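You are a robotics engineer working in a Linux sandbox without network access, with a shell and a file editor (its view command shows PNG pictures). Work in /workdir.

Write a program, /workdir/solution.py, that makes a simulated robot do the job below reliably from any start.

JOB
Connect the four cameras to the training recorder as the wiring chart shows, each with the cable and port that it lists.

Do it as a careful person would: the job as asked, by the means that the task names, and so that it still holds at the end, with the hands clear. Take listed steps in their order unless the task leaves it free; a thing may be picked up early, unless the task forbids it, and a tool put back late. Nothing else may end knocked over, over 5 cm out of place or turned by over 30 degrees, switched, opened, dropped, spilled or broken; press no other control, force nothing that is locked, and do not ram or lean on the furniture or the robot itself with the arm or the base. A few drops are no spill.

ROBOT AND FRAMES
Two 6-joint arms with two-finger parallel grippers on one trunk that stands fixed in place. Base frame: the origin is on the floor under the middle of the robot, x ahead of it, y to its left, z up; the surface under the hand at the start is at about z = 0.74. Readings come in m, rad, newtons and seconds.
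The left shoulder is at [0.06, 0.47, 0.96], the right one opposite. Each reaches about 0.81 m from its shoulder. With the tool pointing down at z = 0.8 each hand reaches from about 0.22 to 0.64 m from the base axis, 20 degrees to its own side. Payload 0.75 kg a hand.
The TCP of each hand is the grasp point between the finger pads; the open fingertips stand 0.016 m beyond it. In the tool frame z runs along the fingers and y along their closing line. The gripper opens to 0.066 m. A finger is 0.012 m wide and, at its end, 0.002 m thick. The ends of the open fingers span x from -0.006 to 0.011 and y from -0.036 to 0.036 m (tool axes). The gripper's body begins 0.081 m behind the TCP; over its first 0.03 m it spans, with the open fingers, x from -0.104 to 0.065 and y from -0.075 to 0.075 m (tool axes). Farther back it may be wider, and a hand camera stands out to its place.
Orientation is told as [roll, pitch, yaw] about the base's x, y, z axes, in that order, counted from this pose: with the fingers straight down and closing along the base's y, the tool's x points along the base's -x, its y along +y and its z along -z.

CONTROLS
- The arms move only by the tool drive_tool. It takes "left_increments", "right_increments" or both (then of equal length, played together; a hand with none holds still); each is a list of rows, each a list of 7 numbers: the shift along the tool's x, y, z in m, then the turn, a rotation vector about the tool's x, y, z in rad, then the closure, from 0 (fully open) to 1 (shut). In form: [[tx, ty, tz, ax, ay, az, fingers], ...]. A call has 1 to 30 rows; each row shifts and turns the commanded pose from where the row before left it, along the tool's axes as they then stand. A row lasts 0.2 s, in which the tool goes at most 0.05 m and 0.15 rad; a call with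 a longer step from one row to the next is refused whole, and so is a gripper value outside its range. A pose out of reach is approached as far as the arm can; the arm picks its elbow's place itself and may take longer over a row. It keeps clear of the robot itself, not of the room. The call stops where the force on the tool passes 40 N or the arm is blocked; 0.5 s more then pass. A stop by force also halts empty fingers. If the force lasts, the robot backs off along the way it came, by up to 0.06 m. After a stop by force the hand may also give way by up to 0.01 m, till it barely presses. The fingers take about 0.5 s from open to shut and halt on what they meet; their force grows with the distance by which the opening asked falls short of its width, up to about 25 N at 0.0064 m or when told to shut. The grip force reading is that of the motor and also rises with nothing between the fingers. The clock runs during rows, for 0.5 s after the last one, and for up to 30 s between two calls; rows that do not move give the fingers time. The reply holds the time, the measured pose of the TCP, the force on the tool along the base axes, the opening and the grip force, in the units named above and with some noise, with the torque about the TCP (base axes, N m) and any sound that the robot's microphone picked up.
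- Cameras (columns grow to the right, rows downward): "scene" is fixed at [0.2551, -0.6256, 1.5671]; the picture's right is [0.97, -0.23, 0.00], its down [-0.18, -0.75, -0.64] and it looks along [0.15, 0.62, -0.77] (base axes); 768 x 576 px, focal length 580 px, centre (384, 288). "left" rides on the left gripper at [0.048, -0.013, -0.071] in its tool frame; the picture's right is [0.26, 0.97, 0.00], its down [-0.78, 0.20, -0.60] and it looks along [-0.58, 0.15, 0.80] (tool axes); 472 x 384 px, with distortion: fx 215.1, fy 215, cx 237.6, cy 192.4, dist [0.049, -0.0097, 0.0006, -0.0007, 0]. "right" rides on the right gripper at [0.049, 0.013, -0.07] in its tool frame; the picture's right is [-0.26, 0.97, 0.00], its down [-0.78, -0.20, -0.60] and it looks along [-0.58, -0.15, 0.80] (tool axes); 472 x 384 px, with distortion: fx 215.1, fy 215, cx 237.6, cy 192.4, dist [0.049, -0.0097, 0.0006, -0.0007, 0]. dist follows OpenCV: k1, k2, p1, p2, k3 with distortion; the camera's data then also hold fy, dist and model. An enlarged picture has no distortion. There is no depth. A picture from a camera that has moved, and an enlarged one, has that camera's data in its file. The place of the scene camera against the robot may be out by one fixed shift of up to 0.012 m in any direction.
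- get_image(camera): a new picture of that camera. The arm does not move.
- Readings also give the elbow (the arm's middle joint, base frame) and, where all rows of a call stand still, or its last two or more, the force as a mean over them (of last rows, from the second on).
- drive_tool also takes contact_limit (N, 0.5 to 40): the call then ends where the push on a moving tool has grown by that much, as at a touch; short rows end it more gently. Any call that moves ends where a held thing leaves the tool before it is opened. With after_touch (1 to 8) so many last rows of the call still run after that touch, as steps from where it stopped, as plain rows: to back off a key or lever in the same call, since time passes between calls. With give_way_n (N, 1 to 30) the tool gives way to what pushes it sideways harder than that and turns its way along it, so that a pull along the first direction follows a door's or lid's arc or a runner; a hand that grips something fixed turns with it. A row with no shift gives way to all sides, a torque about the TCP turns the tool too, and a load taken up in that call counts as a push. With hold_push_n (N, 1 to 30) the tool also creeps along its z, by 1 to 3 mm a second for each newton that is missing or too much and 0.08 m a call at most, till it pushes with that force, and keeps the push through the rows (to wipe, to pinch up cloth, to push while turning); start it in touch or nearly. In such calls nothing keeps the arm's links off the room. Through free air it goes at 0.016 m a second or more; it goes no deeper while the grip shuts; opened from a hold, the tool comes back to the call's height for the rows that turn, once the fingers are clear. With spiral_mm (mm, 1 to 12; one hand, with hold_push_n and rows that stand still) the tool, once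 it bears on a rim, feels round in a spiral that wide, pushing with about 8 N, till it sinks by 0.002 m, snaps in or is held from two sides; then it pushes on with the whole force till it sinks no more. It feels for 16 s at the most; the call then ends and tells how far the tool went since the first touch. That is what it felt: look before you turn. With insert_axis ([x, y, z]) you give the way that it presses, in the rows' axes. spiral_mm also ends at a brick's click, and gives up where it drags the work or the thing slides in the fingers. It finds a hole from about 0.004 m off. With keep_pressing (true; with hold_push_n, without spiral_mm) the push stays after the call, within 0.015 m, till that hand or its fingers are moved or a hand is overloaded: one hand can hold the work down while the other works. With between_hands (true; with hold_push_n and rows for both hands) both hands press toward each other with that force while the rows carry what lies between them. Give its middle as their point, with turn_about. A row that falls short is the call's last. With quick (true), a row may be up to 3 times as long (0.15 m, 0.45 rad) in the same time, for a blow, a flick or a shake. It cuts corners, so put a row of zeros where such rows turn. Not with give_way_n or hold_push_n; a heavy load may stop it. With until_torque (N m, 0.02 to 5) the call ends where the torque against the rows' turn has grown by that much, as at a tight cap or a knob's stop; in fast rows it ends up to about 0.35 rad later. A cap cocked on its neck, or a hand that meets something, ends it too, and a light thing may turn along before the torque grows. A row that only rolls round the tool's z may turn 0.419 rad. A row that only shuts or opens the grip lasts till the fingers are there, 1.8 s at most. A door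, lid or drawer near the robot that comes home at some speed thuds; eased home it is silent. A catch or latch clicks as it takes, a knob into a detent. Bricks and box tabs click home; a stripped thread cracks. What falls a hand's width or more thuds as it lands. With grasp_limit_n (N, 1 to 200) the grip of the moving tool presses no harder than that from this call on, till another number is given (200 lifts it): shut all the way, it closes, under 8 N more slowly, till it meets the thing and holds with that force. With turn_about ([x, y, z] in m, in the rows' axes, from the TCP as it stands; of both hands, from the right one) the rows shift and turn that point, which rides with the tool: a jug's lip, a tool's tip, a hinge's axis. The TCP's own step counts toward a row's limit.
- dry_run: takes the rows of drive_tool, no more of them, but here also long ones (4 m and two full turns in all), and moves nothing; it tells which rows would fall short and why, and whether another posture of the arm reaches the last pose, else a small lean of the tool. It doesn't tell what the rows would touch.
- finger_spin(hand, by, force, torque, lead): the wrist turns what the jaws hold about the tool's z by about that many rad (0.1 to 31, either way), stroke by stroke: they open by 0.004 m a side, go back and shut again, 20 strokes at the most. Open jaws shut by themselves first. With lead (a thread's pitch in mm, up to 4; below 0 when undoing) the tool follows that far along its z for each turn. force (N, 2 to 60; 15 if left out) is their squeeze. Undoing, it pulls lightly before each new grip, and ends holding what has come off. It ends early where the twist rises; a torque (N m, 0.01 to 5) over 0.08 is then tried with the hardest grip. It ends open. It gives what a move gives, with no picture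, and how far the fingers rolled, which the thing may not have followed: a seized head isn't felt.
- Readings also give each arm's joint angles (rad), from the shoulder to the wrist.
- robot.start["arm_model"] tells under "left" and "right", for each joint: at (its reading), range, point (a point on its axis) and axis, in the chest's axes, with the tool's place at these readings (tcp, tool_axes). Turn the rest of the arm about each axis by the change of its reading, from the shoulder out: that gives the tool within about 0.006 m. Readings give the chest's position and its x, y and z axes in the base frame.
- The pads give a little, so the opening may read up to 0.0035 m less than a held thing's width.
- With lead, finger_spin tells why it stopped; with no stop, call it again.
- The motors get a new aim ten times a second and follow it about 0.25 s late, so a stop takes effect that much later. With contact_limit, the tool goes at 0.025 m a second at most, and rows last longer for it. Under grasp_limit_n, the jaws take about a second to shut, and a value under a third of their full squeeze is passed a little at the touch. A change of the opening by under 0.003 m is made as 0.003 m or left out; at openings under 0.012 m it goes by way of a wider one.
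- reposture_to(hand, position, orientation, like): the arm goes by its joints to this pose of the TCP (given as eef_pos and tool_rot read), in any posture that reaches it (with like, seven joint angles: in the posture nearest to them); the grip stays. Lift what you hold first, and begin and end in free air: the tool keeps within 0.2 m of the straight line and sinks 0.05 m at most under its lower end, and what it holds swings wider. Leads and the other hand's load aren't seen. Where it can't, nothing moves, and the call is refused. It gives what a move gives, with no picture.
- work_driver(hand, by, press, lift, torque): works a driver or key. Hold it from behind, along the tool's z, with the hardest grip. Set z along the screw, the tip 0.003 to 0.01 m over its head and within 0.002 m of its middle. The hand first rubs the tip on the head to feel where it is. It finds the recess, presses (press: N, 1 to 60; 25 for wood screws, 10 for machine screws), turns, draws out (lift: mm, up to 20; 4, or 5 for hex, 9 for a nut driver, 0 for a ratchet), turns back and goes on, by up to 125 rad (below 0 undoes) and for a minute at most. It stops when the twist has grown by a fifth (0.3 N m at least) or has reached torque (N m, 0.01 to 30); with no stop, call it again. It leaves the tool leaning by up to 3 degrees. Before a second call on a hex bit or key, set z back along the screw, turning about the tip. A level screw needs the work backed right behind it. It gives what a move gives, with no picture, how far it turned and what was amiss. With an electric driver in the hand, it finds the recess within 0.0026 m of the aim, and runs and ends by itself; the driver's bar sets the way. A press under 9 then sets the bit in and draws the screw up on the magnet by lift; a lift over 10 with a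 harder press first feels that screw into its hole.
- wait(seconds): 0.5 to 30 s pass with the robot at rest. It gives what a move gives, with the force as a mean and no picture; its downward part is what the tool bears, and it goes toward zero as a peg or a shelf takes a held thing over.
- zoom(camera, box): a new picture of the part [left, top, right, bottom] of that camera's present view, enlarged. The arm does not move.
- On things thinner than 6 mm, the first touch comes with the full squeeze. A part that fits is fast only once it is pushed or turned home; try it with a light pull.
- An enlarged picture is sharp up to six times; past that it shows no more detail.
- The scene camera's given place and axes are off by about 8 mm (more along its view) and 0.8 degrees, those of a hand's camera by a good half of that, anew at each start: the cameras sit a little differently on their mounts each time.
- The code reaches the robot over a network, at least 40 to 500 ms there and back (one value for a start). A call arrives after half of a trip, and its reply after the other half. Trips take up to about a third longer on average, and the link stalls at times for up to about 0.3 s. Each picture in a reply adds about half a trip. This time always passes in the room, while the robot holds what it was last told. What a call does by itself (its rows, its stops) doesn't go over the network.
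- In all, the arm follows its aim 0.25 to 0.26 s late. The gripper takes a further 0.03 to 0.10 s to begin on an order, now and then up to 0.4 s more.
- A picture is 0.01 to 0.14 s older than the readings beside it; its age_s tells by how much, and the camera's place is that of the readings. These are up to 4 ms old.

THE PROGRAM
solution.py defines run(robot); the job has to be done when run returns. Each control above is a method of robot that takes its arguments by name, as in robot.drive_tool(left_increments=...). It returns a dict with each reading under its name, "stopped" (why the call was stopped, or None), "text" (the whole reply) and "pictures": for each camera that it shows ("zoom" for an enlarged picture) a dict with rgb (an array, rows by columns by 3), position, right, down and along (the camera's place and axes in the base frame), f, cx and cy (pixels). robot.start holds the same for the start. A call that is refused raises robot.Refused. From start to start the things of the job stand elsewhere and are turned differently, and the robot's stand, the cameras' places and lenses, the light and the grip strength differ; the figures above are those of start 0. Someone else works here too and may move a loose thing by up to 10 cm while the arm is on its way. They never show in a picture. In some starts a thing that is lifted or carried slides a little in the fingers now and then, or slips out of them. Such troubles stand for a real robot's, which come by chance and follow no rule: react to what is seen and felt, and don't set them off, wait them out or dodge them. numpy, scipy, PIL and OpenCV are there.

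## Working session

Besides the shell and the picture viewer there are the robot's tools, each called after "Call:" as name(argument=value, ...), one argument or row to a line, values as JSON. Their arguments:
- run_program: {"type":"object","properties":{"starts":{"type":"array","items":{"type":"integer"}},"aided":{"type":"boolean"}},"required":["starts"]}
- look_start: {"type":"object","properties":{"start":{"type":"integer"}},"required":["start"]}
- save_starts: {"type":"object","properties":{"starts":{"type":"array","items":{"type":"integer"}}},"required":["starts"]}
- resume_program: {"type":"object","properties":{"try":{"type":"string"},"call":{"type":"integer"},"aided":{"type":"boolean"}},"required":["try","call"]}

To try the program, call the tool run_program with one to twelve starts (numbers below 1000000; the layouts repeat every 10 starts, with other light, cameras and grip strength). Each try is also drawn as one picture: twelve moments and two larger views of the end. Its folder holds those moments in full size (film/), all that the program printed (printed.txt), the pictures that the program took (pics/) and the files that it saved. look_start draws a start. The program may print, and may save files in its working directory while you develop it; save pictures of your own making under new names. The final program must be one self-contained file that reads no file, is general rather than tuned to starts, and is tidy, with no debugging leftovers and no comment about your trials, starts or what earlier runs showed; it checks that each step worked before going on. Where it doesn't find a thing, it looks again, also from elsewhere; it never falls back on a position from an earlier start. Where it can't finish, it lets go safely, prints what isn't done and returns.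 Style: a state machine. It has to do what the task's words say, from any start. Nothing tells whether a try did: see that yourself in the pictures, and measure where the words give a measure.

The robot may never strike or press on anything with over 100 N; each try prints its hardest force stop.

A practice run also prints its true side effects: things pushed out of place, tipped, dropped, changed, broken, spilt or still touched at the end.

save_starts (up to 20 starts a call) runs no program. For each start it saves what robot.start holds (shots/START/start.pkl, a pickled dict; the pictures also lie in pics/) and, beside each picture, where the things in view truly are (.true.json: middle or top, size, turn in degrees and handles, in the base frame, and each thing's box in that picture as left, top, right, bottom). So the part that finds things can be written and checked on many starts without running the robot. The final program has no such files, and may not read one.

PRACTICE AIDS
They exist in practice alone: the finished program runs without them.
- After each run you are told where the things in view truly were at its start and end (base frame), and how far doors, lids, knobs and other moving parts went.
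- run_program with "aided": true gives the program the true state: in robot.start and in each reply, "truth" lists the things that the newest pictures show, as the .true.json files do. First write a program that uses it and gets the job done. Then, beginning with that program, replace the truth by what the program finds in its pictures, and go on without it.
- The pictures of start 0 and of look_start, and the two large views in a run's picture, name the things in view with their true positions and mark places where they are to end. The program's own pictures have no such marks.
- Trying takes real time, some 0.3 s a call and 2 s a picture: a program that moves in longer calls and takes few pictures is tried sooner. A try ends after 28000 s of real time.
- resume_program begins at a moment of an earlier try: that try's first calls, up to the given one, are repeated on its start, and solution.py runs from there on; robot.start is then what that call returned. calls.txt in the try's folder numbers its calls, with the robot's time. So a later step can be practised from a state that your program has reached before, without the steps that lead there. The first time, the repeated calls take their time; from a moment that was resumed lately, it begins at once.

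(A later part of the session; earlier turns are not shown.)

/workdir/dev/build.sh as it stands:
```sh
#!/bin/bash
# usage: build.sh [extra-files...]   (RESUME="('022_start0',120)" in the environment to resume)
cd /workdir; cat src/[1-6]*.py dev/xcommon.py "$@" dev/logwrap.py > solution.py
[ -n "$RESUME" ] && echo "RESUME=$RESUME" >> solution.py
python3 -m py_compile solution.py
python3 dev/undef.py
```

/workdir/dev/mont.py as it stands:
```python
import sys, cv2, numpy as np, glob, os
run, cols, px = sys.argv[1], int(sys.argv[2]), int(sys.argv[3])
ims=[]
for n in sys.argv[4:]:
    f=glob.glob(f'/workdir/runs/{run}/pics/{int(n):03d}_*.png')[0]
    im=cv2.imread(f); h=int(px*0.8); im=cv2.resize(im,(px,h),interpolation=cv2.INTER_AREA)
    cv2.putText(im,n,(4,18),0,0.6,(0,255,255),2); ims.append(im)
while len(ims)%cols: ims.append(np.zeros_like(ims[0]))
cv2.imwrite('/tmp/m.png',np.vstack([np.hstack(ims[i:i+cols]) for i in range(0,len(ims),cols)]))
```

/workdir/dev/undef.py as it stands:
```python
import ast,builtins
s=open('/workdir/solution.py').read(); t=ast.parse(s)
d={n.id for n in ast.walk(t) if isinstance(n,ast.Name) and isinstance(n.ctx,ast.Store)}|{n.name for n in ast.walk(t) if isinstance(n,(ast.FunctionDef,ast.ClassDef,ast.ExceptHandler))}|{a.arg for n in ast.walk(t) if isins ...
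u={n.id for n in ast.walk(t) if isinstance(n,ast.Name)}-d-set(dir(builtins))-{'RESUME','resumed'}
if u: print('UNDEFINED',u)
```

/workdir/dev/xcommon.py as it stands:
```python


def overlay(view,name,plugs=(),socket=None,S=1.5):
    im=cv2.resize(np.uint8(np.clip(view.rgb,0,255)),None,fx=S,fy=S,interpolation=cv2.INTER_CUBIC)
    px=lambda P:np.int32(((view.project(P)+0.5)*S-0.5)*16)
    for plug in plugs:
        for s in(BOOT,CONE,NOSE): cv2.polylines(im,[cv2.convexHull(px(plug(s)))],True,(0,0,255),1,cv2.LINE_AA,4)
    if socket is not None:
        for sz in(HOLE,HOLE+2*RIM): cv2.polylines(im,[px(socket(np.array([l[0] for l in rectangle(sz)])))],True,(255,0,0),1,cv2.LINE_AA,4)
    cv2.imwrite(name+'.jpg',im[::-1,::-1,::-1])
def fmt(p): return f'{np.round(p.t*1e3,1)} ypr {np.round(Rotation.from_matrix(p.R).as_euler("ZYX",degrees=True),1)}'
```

```bash
cd /workdir && grep -n "class Sight" -A75 src/50_hand.py src/55_plan.py | grep -v "class Sighting" | cut -d- -f3- | head -120 | cut -c1-170
```

```text
src/50_hand.py:197:class Sight:
    """A socket's pose as a hand's camera saw it, and how far off (m, rad) that is likely to be."""

    def __init__(self, hand, view, socket, pose, shift, angle):
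        self.hand, self.angles, self.socket, self.seen = hand, view.angles, socket, view.camera.inverse @ pose
        self.doubt = np.repeat([shift, angle], 3)

    @property
    def pose(self):
        return self.hand.chain.forward(self.angles + self.hand.bias)[0] @ self.hand.eye @ self.seen


def reconcile(hands, sights):
    """Find the joints' bias, the cameras' tilt and the sockets' poses that explain the sights best,
    given that all sockets are level, at one height, and face much the same way."""
    sockets = list(dict.fromkeys(sight.socket for sight in sights))
    count, first = len(sockets), 9 * len(hands)
    values = np.concatenate([np.r_[hand.bias, hand.tilt] for hand in hands]
                            + [np.r_[socket.pose.t[:2], socket.pose.heading] for socket in sockets])
    prior = block_diag(np.diag(np.tile([1 / 2.5] * 6 + [1 / 0.5] * 3, len(hands))),
                       np.kron(np.eye(count) - 1 / count, [0, 0, 1 / 0.7])) / DEG
    for tolerance in (1000, 20, 6, 3, 2, 2):
        slopes, misses = [prior], [prior @ values]
        for sight in sights:
            h, s = 9 * hands.index(sight.hand), first + 3 * sockets.index(sight.socket)
            tool, J = sight.hand.chain.forward(sight.angles + sight.hand.bias)
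            seen, slope = tool @ sight.hand.eye @ sight.seen, np.zeros((6, len(values)))
            slope[:, h:h + 6], slope[3:, h + 6:h + 9], slope[[0, 1, 5], [s, s + 1, s + 2]] = J, tool.R, -1
            slope[:3, h:h + 9] += np.cross(slope[3:, h:h + 9].T, seen.t - tool.t).T
            miss = np.r_[seen.t - [*values[s:s + 2], SOCKET_Z], turn_vector(seen.R @ turn(-Z * values[s + 2]))]
            weight = 1 / np.hypot(sight.doubt, miss / tolerance)
            slopes.append(slope * weight[:, None])
            misses.append(miss * weight)
        values = values - np.linalg.lstsq(np.vstack(slopes), np.concatenate(misses), rcond=None)[0]
        for hand, errors in zip(hands, values[:first].reshape(-1, 9)):
            hand.bias, hand.tilt = errors[:6], errors[6:]
    for socket, (x, y, heading) in zip(sockets, values[first:].reshape(-1, 3)):
        socket.pose = level([x, y, SOCKET_Z], heading)
    dbg('reconciled', len(sights), 'rms', round(float(np.sqrt(np.mean(np.square(misses[1:])))), 2), 'last', np.round(miss / np.repeat([MM, DEG], 3), 1), np.round(np.r_[si



    """A cable's loose end, with the trail behind it and how doubtful it is: the pose of its plug or, where that
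    is hidden, of the last that shows of the cable. mate is the cable's other plug, if that shows too,
    and leash how far the end may go from a seated one."""

    def __init__(self, cable, pose, trail, doubt, hidden=False):
        self.cable, self.pose, self.trail, self.doubt = cable, pose, trail, doubt
        self.hidden, self.mate, self.leash = hidden, None, 0.45


def on_bench(view, point):
    """Where on the bench a point above it seems to lie."""
    return view.hit(view.project(point), Z * LYING_Z, Z)


def vivid(view, chosen, least=VIVID):
    """Those of the chosen pixels that are of a strong colour, less the thin fringes where two colours meet."""
    return cv2.morphologyEx(np.uint8(chosen & (view.saturation > least) & ~view.fingers), cv2.MORPH_OPEN, np.ones((3, 3)))


def bench_points(view, chosen):
    """The points on the bench behind those of the chosen pixels that are vivid."""
    return view.hit(np.argwhere(vivid(view, chosen)[::3, ::3])[:, ::-1] * 3, Z * LYING_Z, Z)


def loose_plugs(views, cable, devices, expected=None):
    """The cable's loose plugs that the last of the pictures shows; seated ones and mirror images are left out."""
    view, sightings = views[-1], []
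    plugs = find_plugs(view, cable)
    if expected:
        plugs.append(best_heading(view, plug_evidence(view, cable), expected(BOOT_MIDDLE),
                                  expected.heading + np.arange(-12, 13, 4) * DEG, 0.015))
    seated = [on_bench(view, seat(way * BOOT_MIDDLE)) for seat in cable.seats for way in (1, -1)]
    for score, pose in plugs:
        middle = pose(BOOT_MIDDLE)
        apart = 0.008 + 0.035 * np.linalg.norm(middle - view.camera.t)
        if clearance(devices, middle[None]) < 0 or any(np.linalg.norm(middle - seat) < apart for seat in seated):
            continue
        fit = fit_plug(view, cable, pose, 3 * MM, 0)
        if fit.share > 0.4:
            trail = max((trace_cable(seen, plug_evidence(seen, cable), pose, 28) for seen in views), key=len)
            doubt = 8 * max(0, 0.85 - score) + 10 * max(0, 0.8 - fit.share)
            doubt *= 1 + 3 * sum(np.linalg.norm(place - pose.t) < 0.06 for place in cable.mirages)
            sightings.append(Sighting(cable, pose, trail, doubt))
    sightings.sort(key=lambda sighting: sighting.doubt)
    sightings = [sighting for k, sighting in enumerate(sightings) if all(
        np.linalg.norm(sighting.pose(BOOT_MIDDLE) - other.pose(BOOT_MIDDLE)) > 12 * MM for other in sightings[:k])]
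    sightings = sightings[:len(cable.open_sockets)]
    if len(sightings) == 2:
        sightings[0].mate, sightings[1].mate = sightings[1].pose, sightings[0].pose
    return sightings


def cable_trails(view, cable):
    """Trails along all that shows of a cable, in both directions."""
    evidence, points = plug_evidence(view, cable), bench_points(view, cable.pixels(view))
    trails = [trace_cable(view, evidence, level(point, heading * DEG) @ Pose(-CONE_END), 65)
              for point in points[::len(points) // 10 + 1] for heading in range(0, 360, 60)]
    return sorted((trail for trail in trails if len(trail) > 8), key=len, reverse=True)


def course(points):
    """Poses a centimetre apart along a row of points, facing the way to the first."""
    lengths = np.r_[0, np.cumsum(np.linalg.norm(np.diff(points, axis=0), axis=1))]
    points = np.transpose([np.interp(np.arange(0, lengths[-1], 0.01), lengths, axis) for axis in points.T])
    ahead = -gaussian_filter1d(points, 1.2, axis=0, order=1, mode='nearest')
    return [level(point, np.arctan2(way[1], way[0])) for point, way in zip(points, ahead)]


def hidden_ends(views, cable):
    """The places where the cable ends or passes out of sight, first the one farthest along it from its seated plug.
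    Short gaps, where it runs under something, are bridged."""
    points = np.vstack([bench_points(view, cable.pixels(view)) for view in views])
    points = np.unique(np.round(points[np.linalg.norm(points[:, :2], axis=1) < 0.8] / (5 * MM)), axis=0) * 5 * MM
    if len(points) < 20:
        return []
```

```bash
cd /workdir && sed -n 474,558p src/60_job.py | grep -v '#D$'; python3 dev/mont.py 073_start406 6 266 637 639 660 662 674 676 700 702 724 726 746 748 769 771 788 790 804 806 999 1001 1015 1017 1038 1040 1062 1064 1081 1083 1105 1107
```

```text
    def grasp(self):
        """Come down on the plug in steps, measuring it anew, and pinch it."""
        pick, hand, grip = self.pick, self.hand, self.pick.grip
        if not hand.go(backed(pick.plug @ grip.tool, 0.045)):
            return self.let_go
        planned, view = grip.cost_at(pick.cable.roll), self.fit_lying(0.015, 12)
        if view is None:
            return self.let_go
        if self.tries_left >= 0 and grip.cost_at(pick.cable.roll) > planned + 3:
            hand.glide(backed(hand.pose, 0.04))
            return self.choose
        _, opening, back = grip.fitted(view, other_things(view, pick.cable, pick.plug), pick.plug)
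        tool = grip.placed(opening, back, pick.cable.roll)
        hand.open_to(opening, 0)
        if not hand.glide((pick.plug @ tool).shifted(Z * 0.014)) or self.fit_lying(5 * MM, 4) is None:
            return self.let_go
        hand.place((pick.plug @ tool).shifted(Z * 0.011), 1.5 * MM, 2)
        hand.place(pick.plug @ tool, 1.5 * MM, 2)
        if hand.pose.distance(pick.plug @ tool)[0] > 4 * MM:
            hand.glide((pick.plug @ tool).shifted(Z * 7 * MM))
            hand.open_to(grip.span + 3 * MM)
            hand.glide(pick.plug @ tool, 3 * MM)
            hand.relax()
        if grip.roll:
            hand.follow([pick.plug @ grip.placed(BOOT_WIDTH - 3 * MM, back, pick.cable.roll)], -Z * 3, rest=0)
        hand.pinch()
        self.held = grip.held @ Pose(X * back) @ rolled(np.round((pick.cable.roll - grip.roll) / (90 * DEG)) * 90 * DEG)
        return self.lift

    def lift(self):
        """Raise the plug, out from under the stand first, and see how it is held."""
        hand = self.hand
        if hand.width < 7 * MM:
            return self.let_go
        self.pick.socket.begun = True
        out = X * max(0, STAND_X + 0.03 - (hand.pose @ self.held)(NOSE_TIP)[0])
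        hand.move([hand.pose.shifted(out * share + Z * up) for share, up in ((0.5, 0.006), (1, 0.012), (1, 0.025))])
        seen = self.fit_held(hand.look((hand.pose @ self.held)(-X * 8 * MM), 4), 0.45)
        self.tries_left = 4
        if not self.pick.final:
            return self.lay_down
        return self.carry if seen and self.well_held() else self.regrip

    def regrip(self):
        """Set the plug down and take it anew. One that a twisted cable would roll over stays lightly pinched
        and pressed on the bench while the fingers slide over it."""
        pick, hand = self.pick, self.hand
        pick.regrips_left -= 1
        if pick.regrips_left < 0 or hand.width < BOOT_HEIGHT or (hand.width > BOOT_WIDTH + MM and pick.cable.twisted):
            return self.lay_down
        place, reached = self.set_down(nearby_places(pick, self.views, pick.plug, 20), [(hand, pick.final)])
        if not reached:
            return self.let_go
        pick.plug, pick.grip = level(np.r_[(hand.pose @ self.held).t[:2], LYING_Z], place.heading), pick.final
        if not pick.cable.twisted:
            self.open_gently()
            hand.open_to(FULL_OPENING, 0)
            return self.grasp
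        hand.pinch(LIGHT_PINCH)
        hand.follow(hand.pose.line_to((pick.plug @ pick.grip.tool).shifted(-Z * MM), 2 * MM, 0.06), -Z * 6, rest=2)
        hand.relax()
        hand.pinch()
        self.held = pick.grip.held
        return self.lift

    def lay_down(self):
        """Put the plug where it is wanted, or where it is easier to take for this hand or the other."""
        pick, cable = self.pick, self.pick.cable
        if cable.goal:
            place, _ = self.set_down(nearby_places(pick, self.views, cable.goal, 200), [])
        else:
            place, _ = self.set_down(resting_places(pick, self.views), next_takers(pick, self.hands))
        if cable.astray:
            cable.astray = pick.socket.begun = False
        cable.laid.append(place.t)
        cable.roll = 0.0 if pick.tail else cable.roll
        return self.let_go
```

View /tmp/m.png

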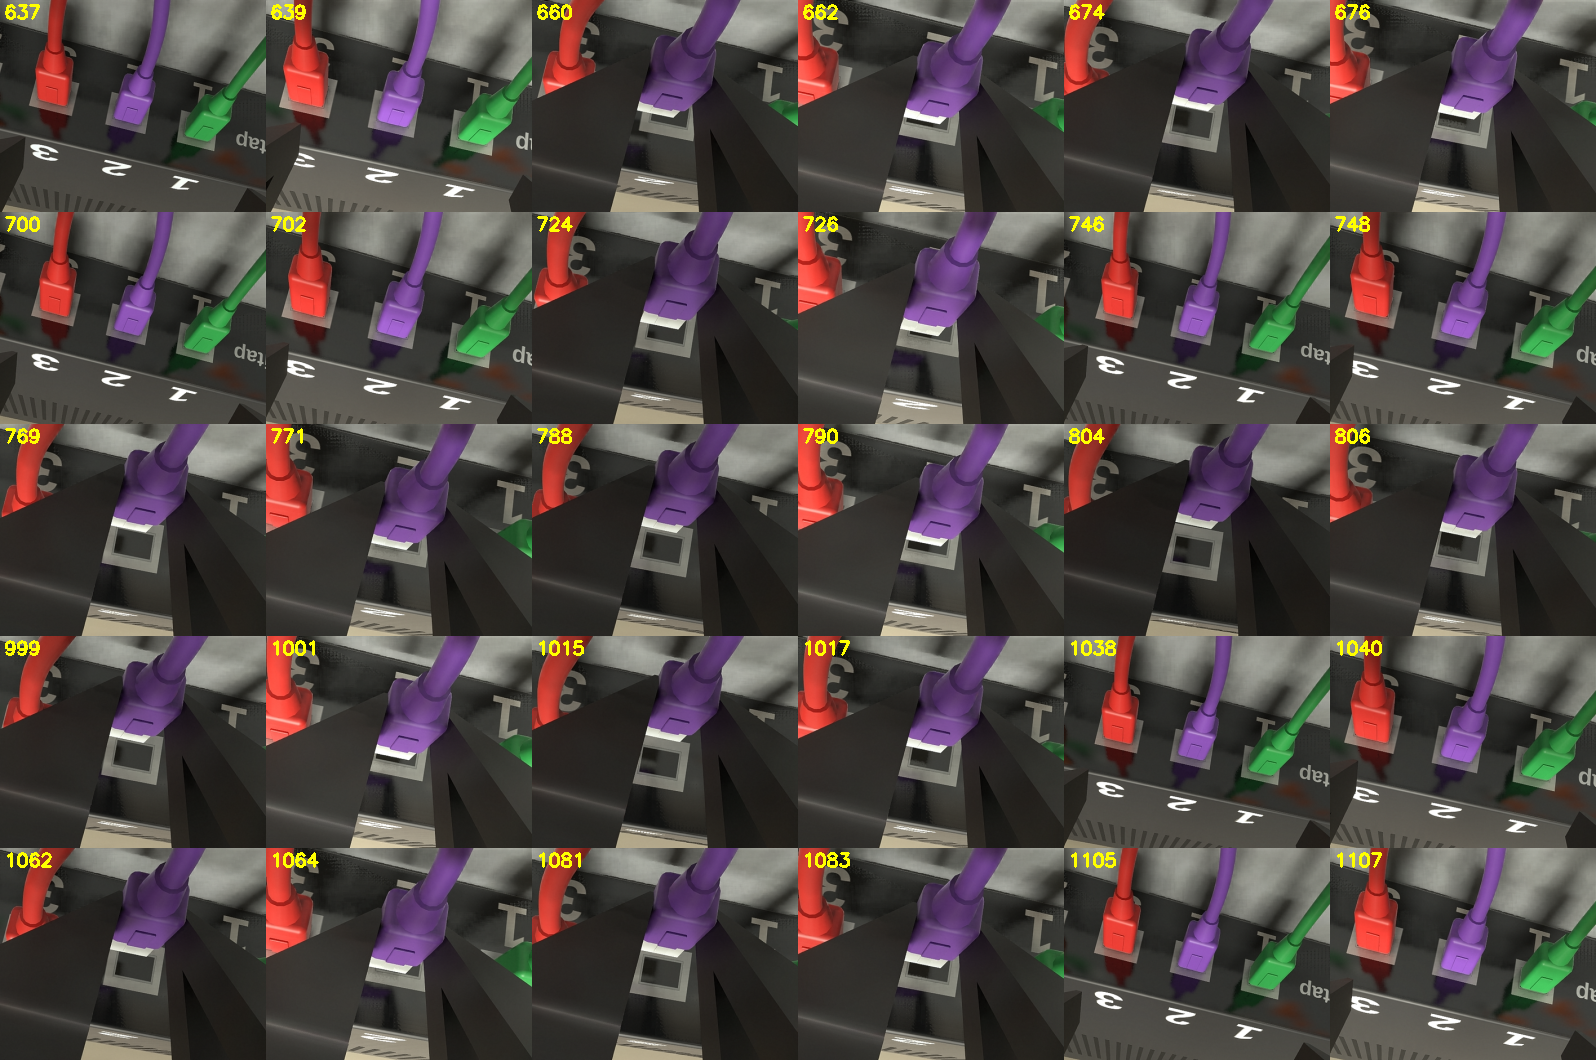

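```bash
cd /workdir && cat dev/cap.py | head -20; sed -i 's/TIME_CAP *= *3000/TIME_CAP = 1400/' dev/cap.py; dev/build.sh dev/cap.py; grep -n "TIME_CAP" solution.py
```

```text
TIME_CAP=3000
import os,re
_m=re.search(r'start(\d+)',os.getcwd()); VARIANT=(int(_m[1])//1000 if _m else 0)
1862:        if self.hand.readings['time_s'] > globals().get('TIME_CAP', 1400): return self.finish  #D
2309:TIME_CAP = 1400
```

Call:
run_program(
  starts=[406],
)

```text
start 406: the program ran to its end; ended at 887 s after 542 calls; force stops 2, the hardest at 40 N; side effects: none; picture: runs/075_start406/film.png
truly, at the start (base frame, m): red network cable middle [0.382, 0.337, 0.743]; red plug middle [0.28, 0.184, 0.745], turned 154.0 degrees; red plug middle [0.323, 0.163, 0.745], turned 154.0 degrees; green network cable middle [0.448, -0.232, 0.743]; green plug middle [0.385, -0.072, 0.745], turned 33.0 degrees; green plug middle [0.425, -0.046, 0.745], turned 33.0 degrees; orange network cable middle [0.317, 0.252, 0.746]; orange plug middle [0.392, 0.085, 0.745], turned -147.0 degrees; orange plug middle [0.432, 0.111, 0.745], turned -147.0 degrees; purple network cable middle [0.271, -0.175, 0.743]; purple plug middle [0.306, 0.006, 0.745], turned -18.0 degrees; purple plug middle [0.351, -0.009, 0.745], turned -18.0 degrees
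truly, at the end (base frame, m): red network cable middle [0.354, 0.186, 0.753]; red plug middle [0.507, -0.008, 0.772], turned -91.0 degrees; red plug middle [0.507, 0.38, 0.772], turned -89.0 degrees; green network cable middle [0.331, 0.137, 0.752]; green plug middle [0.507, 0.245, 0.772], turned -89.0 degrees; green plug middle [0.507, 0.064, 0.772], turned -90.0 degrees; orange network cable middle [0.353, -0.066, 0.756]; orange plug middle [0.507, -0.225, 0.772], turned -91.0 degrees; orange plug middle [0.507, -0.044, 0.772], turned -91.0 degrees; purple network cable middle [0.353, -0.166, 0.753]; purple plug middle [0.507, 0.028, 0.772], turned -89.0 degrees; purple plug middle [0.507, -0.36, 0.772], turned -91.0 degrees
```

```bash
cd /workdir && cp dev/solution_b073.py solution.py; grep -n "shows\|## \|reconciled\|socket \|enter " runs/075_start406/dbg.txt | cut -c1-250 | tail -62; grep -n "def match_sockets" -A40 src/*.py | cut -d- -f3- | cut -c1-160; grep -n "def socket_model" -A22 src/*.py | cut -d- -f3- | cut -c1-160
```

```text
220:[235] ## lay down  [370.  120.  745.5] ypr [90.  0.  0.] mend 0
222:[237] ## let go
228:[248] ## pick the green cable's camera left (21, 0, 0) direct21 [0.367 0.119] 96 2.7
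244:[263] socket 0.95 42 1.0 [518.2 237.5 771.6] ypr [-1.  0.  0.] tip [-26.4  -5.   -3. ]
245:[263] reconciled 47 rms 0.65 last [-0.2 -0.2 -0.3 -0.   0.   0. ] [ 1.3  0.3 -0.4 -1.1 -1.4  1.  -0.   0.4 -0. ]
246:[265] socket 0.96 49 1.0 [518.1 237.5 771.9] ypr [-0.9  0.  -0. ] tip [-10.7  -4.8  -3.4]
247:[265] reconciled 48 rms 0.64 last [-0.1 -0.2 -0.1 -0.   0.   0. ] [ 1.3  0.3 -0.4 -1.1 -1.4  0.9  0.   0.4 -0. ]
248:[265] -- enter t 435 cpu 41
249:[269] enter [-3.3 -0.2  4. ] [ 0.7 -0.5  3.1] [ 0.7 -0.5  3.2] [3.5 0.3 0.1]
258:[277] ## home the green cable's camera [14.1 -0.1 -0.3] face 0.7
260:[281] shows the green cable's camera 0.98 5453 68 0.82 [ 0.5 -0.1 -0.6]
266:[288] ## pick the orange cable's recorder port right (40, 0, 9) direct40 [0.494 0.101] 36 114.5
271:[292] ## pick the orange cable's recorder port left (32, 0, 0) relay0 [0.501 0.104] 35 115.4
286:[309] ## lay down  [ 450.  -100.   745.5] ypr [-45.   0.   0.] mend 0
288:[311] ## let go
294:[322] ## pick the orange cable's recorder port right (25, 0, 0) direct25 [ 0.493 -0.039] -20 8.4
310:[337] socket 0.92 134 1.0 [513.4 -50.8 771.4] ypr [-1.  -0.   0.2] tip [-27.    3.8  -3.8]
311:[337] reconciled 49 rms 0.64 last [ 0.5  0.  -0.3  0.2 -0.1 -0.1] [-0.4 -0.4  1.  -0.9  0.7  1.   0.6  0.2  0. ]
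312:[339] socket 0.92 101 1.0 [513.3 -50.7 771.8] ypr [-1.1  0.1  0.2] tip [-11.9   3.6  -2.4]
313:[339] reconciled 50 rms 0.64 last [ 0.5  0.2 -0.1  0.2  0.  -0.1] [-0.4 -0.4  0.9 -0.8  0.7  1.   0.6  0.2  0. ]
314:[339] -- enter t 550 cpu 49
315:[343] enter [-3.4  0.8  3.1] [ 0.9 -1.4  0.4] [ 2.  -1.6  1.7] [ 5.1 -0.  -0.6]
324:[351] ## home the orange cable's recorder port [15.2  0.2 -0.6] face 2.0
326:[355] shows the orange cable's recorder port 1.0 6508 72 0.99 [ 0.7  0.2 -0. ]
332:[362] ## pick the green cable's recorder port left (25, -42, 0) direct25 [0.506 0.056] 52 112.6
348:[378] socket 0.92 107 1.0 [516.2  56.8 771.6] ypr [-0.8 -0.1 -0. ] tip [-27.5  -5.3  -3.6]
349:[378] reconciled 51 rms 0.64 last [ 1.3  0.  -0.3  0.  -0.2  0. ] [ 1.3  0.3 -0.4 -1.1 -1.4  1.  -0.   0.4 -0. ]
350:[380] socket 0.91 83 1.0 [516.4  56.9 771.4] ypr [-0.7  0.1 -0.1] tip [-11.3  -4.   -2.9]
351:[380] reconciled 52 rms 0.65 last [ 1.   0.1 -0.6 -0.   0.   0.2] [ 1.3  0.3 -0.3 -1.1 -1.4  1.  -0.1  0.3 -0. ]
352:[380] -- enter t 607 cpu 52
353:[384] enter [-3.2  0.5  3.3] [-0.9 -1.   2.8] [-0.9 -1.1  2.7] [1.7 0.2 0.4]
362:[392] ## home the green cable's recorder port [12.5 -0.2  0.6] face -0.9
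364:[396] shows the green cable's recorder port 0.99 5173 81 1.0 [-0.1 -0.1 -0.3]
370:[402] ## pick the red cable's recorder port left (40, 0, 0) direct40 [0.344 0.245] -72 134.5
386:[418] socket 0.94 75 1.0 [514.4 -15.  771.6] ypr [-0.9  0.1 -0.1] tip [-26.7  -4.8  -4.2]
387:[418] reconciled 53 rms 0.66 last [ 0.9 -0.1 -0.3 -0.1 -0.   0. ] [ 1.3  0.3 -0.3 -1.2 -1.4  1.2 -0.2  0.3 -0. ]
388:[420] socket 0.91 68 1.0 [517.6 -14.4 771.1] ypr [-0.6 -0.  -0.1] tip [-15.1  -4.8  -2.4]
389:[420] reconciled 54 rms 0.68 last [ 4.   0.5 -0.7 -0.  -0.1  0.1] [ 1.4  0.3 -0.3 -1.2 -1.4  1.2 -0.2  0.3 -0.1]
390:[420] -- enter t 668 cpu 55
391:[426] enter [-4.1  0.9  4.3] [-2.6 -1.8  1.2] [-2.5 -1.7  0.9] [-0.2 -1.   0.8] [ 0.1 -1.   1. ] [ 1.3 -1.3  0.7]
404:[437] ## home the red cable's recorder port [ 9.3 -1.3  0.9] face -1.5
406:[441] shows the red cable's recorder port 1.0 4708 55 0.93 [-0.3 -0.1 -0.1]
412:[448] ## pick the purple cable's recorder port right (25, 0, 0) relay0 [ 0.313 -0.006] 64 137.9
426:[460] ## lay down  [370.  -40.  745.5] ypr [0. 0. 0.] mend 0
428:[462] ## let go
434:[473] ## pick the purple cable's recorder port left (32, -15, 0) direct32 [ 0.366 -0.017] 40 3.1
451:[489] socket 0.94 86 1.0 [515.   20.9 771.4] ypr [-0.8  0.1  0. ] tip [-28.   -4.7  -4. ]
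452:[489] reconciled 55 rms 0.68 last [ 1.2  0.1 -0.5  0.   0.  -0.1] [ 1.4  0.3 -0.3 -1.3 -1.4  1.3 -0.3  0.2 -0.1]
453:[491] socket 0.9 69 1.0 [517.9  21.2 770.9] ypr [-0.6  0.   0. ] tip [-14.7  -4.5  -2.8]
454:[491] reconciled 56 rms 0.7 last [ 3.9  0.4 -1.   0.  -0.   0.1] [ 1.4  0.3 -0.3 -1.3 -1.4  1.4 -0.3  0.2 -0.1]
455:[491] -- enter t 777 cpu 61
456:[498] enter [-3.3 -1.5  2.4] [-1.8 -1.   0.9] [-1.3 -1.   0.9] [-0.5 -1.1  0.8] [ 0.  -1.4  0.8] [ 0.2 -1.4  0.7] [-0.1 -1.1  0.7]
470:[510] ## home the purple cable's recorder port [ 9.4 -1.7  0.7] face -1.3
472:[514] shows the purple cable's recorder port 0.98 4945 69 0.92 [-0.2 -0.3  0.2]
484:[524] shows the purple cable's camera 0.95 5099 76 0.95 [-2.7  0.5 -1.3]
485:[527] shows the orange cable's camera 1.0 5260 86 1.0 [-0.7 -0.1 -1.4]
486:[530] shows the orange cable's recorder port 1.0 5173 77 1.0 [-0.2 -0.5 -0.3]
487:[530] shows the red cable's recorder port 1.0 6675 81 0.91 [-0.  -0.7 -0.1]
488:[534] shows the green cable's recorder port 0.98 3657 60 0.98 [-0.6 -0.1  0.2]
489:[534] shows the purple cable's recorder port 1.0 3641 66 1.0 [ 0.3 -0.2 -0.1]
490:[537] shows the green cable's camera 0.98 4177 73 1.0 [ 1.2  0.2 -0.5]
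491:[540] shows the red cable's camera 1.0 2853 30 1.0 [ 0.7  0.2 -0.3]
src/40_models.py:268:def match_sockets(view, pose, framed, hidden, reach, pitch=0.3 * MM):
    """Slide a socket's pattern over the face by up to reach (sideways, up and down):
    the places where it matches as (score, pose), the best first."""
    half = int(12 * MM / pitch)
    ys, zs = (np.arange(half + int(r / pitch), -half - int(r / pitch) - 1, -1) * pitch for r in reach)
    y, z = np.abs(np.meshgrid(*[np.arange(-half, half + 1) * pitch] * 2))

    def within(size):
        return (y < size[0] / 2) & (z < size[1] / 2)

    template = (within(FRAME) | (not framed)) - 0.5 * within(HOLE + 2 * RIM) - 0.5 * within(HOLE)
    match, cover = masked_match(face_picture(view, pose, ys, zs),
                                face_picture(view, pose, ys, zs, hidden, 1) < 0.01, template)
    score = np.float32(match * np.minimum(cover / 0.4, 1))
    peaks = np.argwhere((score > 0.55) & (score >= cv2.dilate(score, np.ones((half, half)))))
    places = [(score[r, c], pose @ Pose([0, ys[c + half], zs[r + half]])) for r, c in peaks]
    return sorted(places, key=lambda place: -place[0])


# ---------------------------------------------------------------- writing

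def lettering(ink, rows, columns):
    """The letters whose middles lie within those rows and columns of an ink picture, cut out and
    brought to a standard size; None if there are none or some may be hidden (not a number)."""
    unknown, zone = np.isnan(ink), np.s_[rows[0]:rows[1], columns[0]:columns[1]]
    if unknown[zone].mean() > 0.5:
        return None
    ground, peak = np.nanpercentile(ink[zone], [40, 98])
    if peak - ground < 25:
        return None
    ink = np.clip(np.nan_to_num((ink - ground) / (peak - ground)), 0, 1)
    _, labels, boxes, middles = cv2.connectedComponentsWithStats(np.uint8(ink > 0.5))
    height = rows[1] - rows[0]
    chosen = [k for k in range(1, len(boxes)) if boxes[k, 3] > 0.4 * height
              and rows[0] < middles[k, 1] < rows[1] and columns[0] < middles[k, 0] < columns[1]]
    if not chosen:
        return None
    letters = np.isin(labels, chosen)
    x, y, w, h = cv2.boundingRect(np.uint8(letters))
    surroundings = np.pad(unknown, ((1, 1), (h // 3, h // 3)))[y:y + h + 2, x:x + w + 2 * (h // 3)]
    if h > 1.5 * height or surroundings.any() or min(x, y, ink.shape[1] - x - w, ink.shape[0] - y - h) == 0:
src/40_models.py:237:def socket_model(framed, hidden):
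    def model(view, pose):
        points, normals, scale = straight_edges(view, pose, rectangle(HOLE + RIM), hidden)
        groups = [Edges(points, normals, view.grey, 2, twin=scale * RIM / 2)]
        if framed:
            points, normals, _ = straight_edges(view, pose, rectangle(FRAME, -1), hidden)
            groups.append(Edges(points, normals, view.grey, 4))
        return groups
    return model


def face_picture(view, pose, ys, zs, image=None, outside=0.0):
    """The face around a socket seen squarely; rows run down through zs, columns through ys."""
    y, z = np.meshgrid(ys, zs)
    pixels = view.project(pose(np.stack([0 * y, y, z], -1)))
    return view.read(view.grey if image is None else image, pixels, outside)


def masked_match(image, seen, template):
    """Normalised correlation over the seen pixels alone, and the share of the template that they cover."""
    def total(a, b):
        return cv2.matchTemplate(np.float32(a), np.float32(b), cv2.TM_CCORR).astype(float)
```

```bash
cd /workdir && grep -n "^class View" -A75 src/30_vision.py | cut -d- -f2- | cut -c1-150; sed -n 1,94p src/50_hand.py | cut -c1-170; cat runs/073_start406/pics/637_zoom.json
```

```text
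9:class View:
    """An enlarged (so undistorted) picture with its camera's pose."""

    def __init__(self, picture, white=np.ones(3)):
        axes = orthonormal(np.c_[picture['right'], picture['down'], picture['along']])
        self.camera = Pose(picture['position'], axes)
        self.f = picture['f']
        self.centre = np.array([picture['cx'], picture['cy']]) - 0.5
        self.rgb = picture['rgb'].astype(np.float32) / np.float32(white)
        self.grey = self.rgb.mean(2)
        self.size = np.array(self.grey.shape[::-1])
        self.chroma = chroma(self.rgb)
        self.saturation = np.abs(self.chroma) / (self.rgb.max(2) + 20)
        self.coloured = self.saturation > 0.2
        self.fingers = np.zeros(self.grey.shape, bool)
        self.near_finger = self.fingers

    def project(self, points):
        local = self.camera.inverse(points)
        return local[..., :2] / np.maximum(local[..., 2:], 1e-3) * self.f + self.centre

    def ray(self, pixels):
        flat = (np.asarray(pixels, float) - self.centre) / self.f
        return np.concatenate([flat, np.ones(flat.shape[:-1] + (1,))], -1) @ self.camera.R.T

    def hit(self, pixels, point, normal):
        """Where the pixels' rays meet a plane."""
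        rays = self.ray(pixels)
        return self.camera.t + rays * ((point - self.camera.t) @ normal / (rays @ normal))[..., None]

    def scale(self, point):
        """Pixels to a metre at that point."""
        return self.f / max(self.camera.inverse(point)[2], 0.01)

    def inside(self, pixels, margin=3):
        return ((pixels >= margin) & (pixels <= self.size - 1 - margin)).all(-1)

    def mask(self, *solids):
        """The outline of convex solids, each given by its corners."""
        image = np.zeros(self.grey.shape, np.uint8)
        for corners in solids:
            pixels = np.clip(self.project(corners), -4000, 4000)
            cv2.fillConvexPoly(image, cv2.convexHull(np.int32(np.round(pixels))), 1)
        return image > 0

    def read(self, image, pixels, outside=0.0):
        pixels = np.float32(pixels)
        return map_coordinates(np.asarray(image, np.float32), [pixels[..., 1], pixels[..., 0]], order=1, cval=outside)


def grow(mask, pixels):
    size = 2 * max(1, int(round(pixels))) + 1
    return cv2.dilate(np.uint8(mask), cv2.getStructuringElement(cv2.MORPH_ELLIPSE, (size, size))) > 0


class Edges:
    """Model points where an image should rise along the given picture directions.
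    A double edge rises twice, at twin pixels before and after the point."""

    def __init__(self, points, normals, image, least, twin=0.0, either_way=False):
        self.points, self.normals, self.image, self.least = points, normals, image, least
        self.twin, self.either_way = np.broadcast_to(twin, len(points)), either_way

    def search(self, view, pose, reach):
        """The pixels where the edges really are, and which of them were found."""
        pixels, normals = view.project(pose(self.points)), self.normals
        steps = np.arange(-reach - 3, reach + 3.01, 0.5)
        along = normals[:, None, ::-1] * [-1, 1]

        def slope(shift):
            line = pixels[:, None] + normals[:, None] * (steps + shift[:, None])[..., None]
            line = np.clip(line, 1, view.size - 2)
            profile = np.mean([view.read(self.image, line + k * along) for k in (-1, 0, 1)], 0)
            rise = 2 * gaussian_filter1d(profile, 1.8, axis=1, order=1)
            return np.abs(rise) if self.either_way else np.maximum(rise, 0)

# ---------------------------------------------------------------- hands and what they see

def zoom_box(picture, local, factor):
    """The box that enlarges a camera's view around a point given in its own axes."""
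    size = np.array(picture['rgb'].shape[1::-1])
    middle = local[:2] / max(local[2], 0.01) * picture['f'] + [picture['cx'], picture['cy']]
    corner = np.clip(middle - size / factor / 2, 0, size - size / factor)
    return [float(value) for value in (*corner, *(corner + size / factor))]


class Hand(Arm):
    """An arm with the camera that rides on its gripper."""

    def __init__(self, robot, side, readings):
        super().__init__(robot, side, readings)
        self.lens = robot.start['pictures'][side]
        self.mount = self.pose.inverse @ View(self.lens).camera
        self.offset, self.finger_share, self.tilt, self.white = Pose(), 0.6, np.zeros(3), np.ones(3)
        self.obstacles = [STAND]

    @property
    def eye(self):
        """Where the camera really is on the tool."""
        return Pose(R=turn(self.tilt)) @ self.mount @ self.offset

    def can(self, pose, gap=4 * MM, spare=0.0):
        """Whether the tool reaches the pose and stays clear of everything there.
        The robot itself keeps it off the stand, going by the readings and by wide open fingers."""
        q = self.posture(pose, spare)
        if q is None or clearance(self.obstacles, pose(GRIPPER)) <= gap:
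            return False
        read = self.chain.forward(q - self.bias)[0]
        return clearance([STAND], read(GRIPPER)) > gap + 6 * MM and clearance([STAND], read(OPEN_TIPS)) > 0.012 + spare / 2

    def route(self, q, goal, height):
        """Poses that rise to that height or more, swing over and come down on the goal; None if there are none."""
        start = self.chain.forward(q)[0]
        lowest = max(height, min(start.t[2], goal.t[2]))
        floor = min(lowest, max(height, TABLE_Z + 0.1)) - 0.012
        for z in lowest + np.arange(0, 0.3, 0.025):
            up, over = (pose.shifted(Z * max(0, z - pose.t[2])) for pose in (start, goal))
            rise = start.line_to(up, 0.02, 0.1) if up.t[2] > start.t[2] else []
            fall = over.line_to(goal, 0.02, 0.1) if over.t[2] > goal.t[2] else []
            first, last = self.chain.track(q, rise), self.posture(over, -5 * MM)
            if first is None or last is None or rise and not self.can(up, -1, -5 * MM):
                continue
            way = self.chain.swing(first[-1], last)
            gap = min(0.02, *(clearance(self.obstacles, pose(LADEN_GRIPPER)) - 2 * MM for pose in (up, over)))
            if all(pose.t[2] > floor and clearance(self.obstacles, pose(LADEN_GRIPPER)) > gap for pose in way):
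                return rise + way + fall
        return None

    def go(self, goal, height=0.0):
        """Travel to the goal, by way of an easy pose if need be; True if the tool got there."""
        if not self.can(goal, 0, -5 * MM):
            dbg('no route: bad goal', fmt(goal))  #D
            return False
        way = self.route(self.joints, goal, height)
        for y, z in ((0.2, 0.86), (0.3, 0.92), (0.15, 1.0)):
            if way is None:
                via = tool_pose([0.35, y * self.sign, z])
                legs = self.route(self.joints, via, height), self.route(self.posture(via), goal, height)
                way = legs[0] + legs[1] if all(legs) else None
        if way is None: dbg('no route', fmt(self.pose), fmt(goal))  #D
        return way is not None and self.move(way) and self.pose.distance(goal)[0] < 0.02

    def look(self, point, factor):
        """An enlarged picture around a point, with the fingers marked in it."""
        box = zoom_box(self.lens, (self.pose @ self.eye).inverse(point), factor)
        view = View(self.robot.zoom(camera=self.side, box=box)['pictures']['zoom'], self.white)
        view.angles = self.angles_for(view.camera @ self.mount.inverse)
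        view.tool = self.chain.forward(view.angles + self.bias)[0]
        view.camera = view.tool @ self.eye
        near, far = (view.mask(view.tool(finger_corners(side, self.width - 0.8 * MM, 55 * MM)))
                     for side in (-self.sign, self.sign))
        view.near_finger, view.fingers = grow(near, 2), grow(near | far, 2)
        return view

    def vantage(self, point, distance, slope, heading=0.0, lean=0.0):
        """The tool's pose from which the camera sees a point just clear of the fingertips, along
        a line that rises by slope from straight down and leans toward the arm's own side."""
        tool = tool_pose(np.zeros(3), heading, slope - 13 * DEG)
        tool = tool.shifted(-tool_pose(point, heading, slope).R[:, 2] * distance - tool(self.mount.t))
        return Pose(point, turn(-X * self.sign * lean)) @ tool

    def close_vantages(self, point, wish=0):
        """Poses from which to look closely at a socket there, first those that face the wished way (degrees)."""
        ways = lattice([0.15, 0.18, 0.21], [48, 40, 32, 56], [0, 15, -15, 30, -30])
        for distance, slope, heading in sorted(ways, key=lambda way: np.abs(way - [0.15, 48, wish]) @ [30, 0.08, 0.08]):
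            pose = self.vantage(point, distance, slope * DEG, heading * DEG)
            if self.can(pose, 0.012) and self.posture(pose)[4] > 0.25:
                yield pose

    def calibrate(self):
{"position": [0.3767, 0.0222, 0.8625], "right": [-0.2151, 0.966, -0.1435], "down": [0.2247, 0.1919, 0.9553], "along": [0.9504, 0.1733, -0.2583], "f": 606.3, "cx": 224.1, "cy": 387.3, "age_s": 0.05}
```

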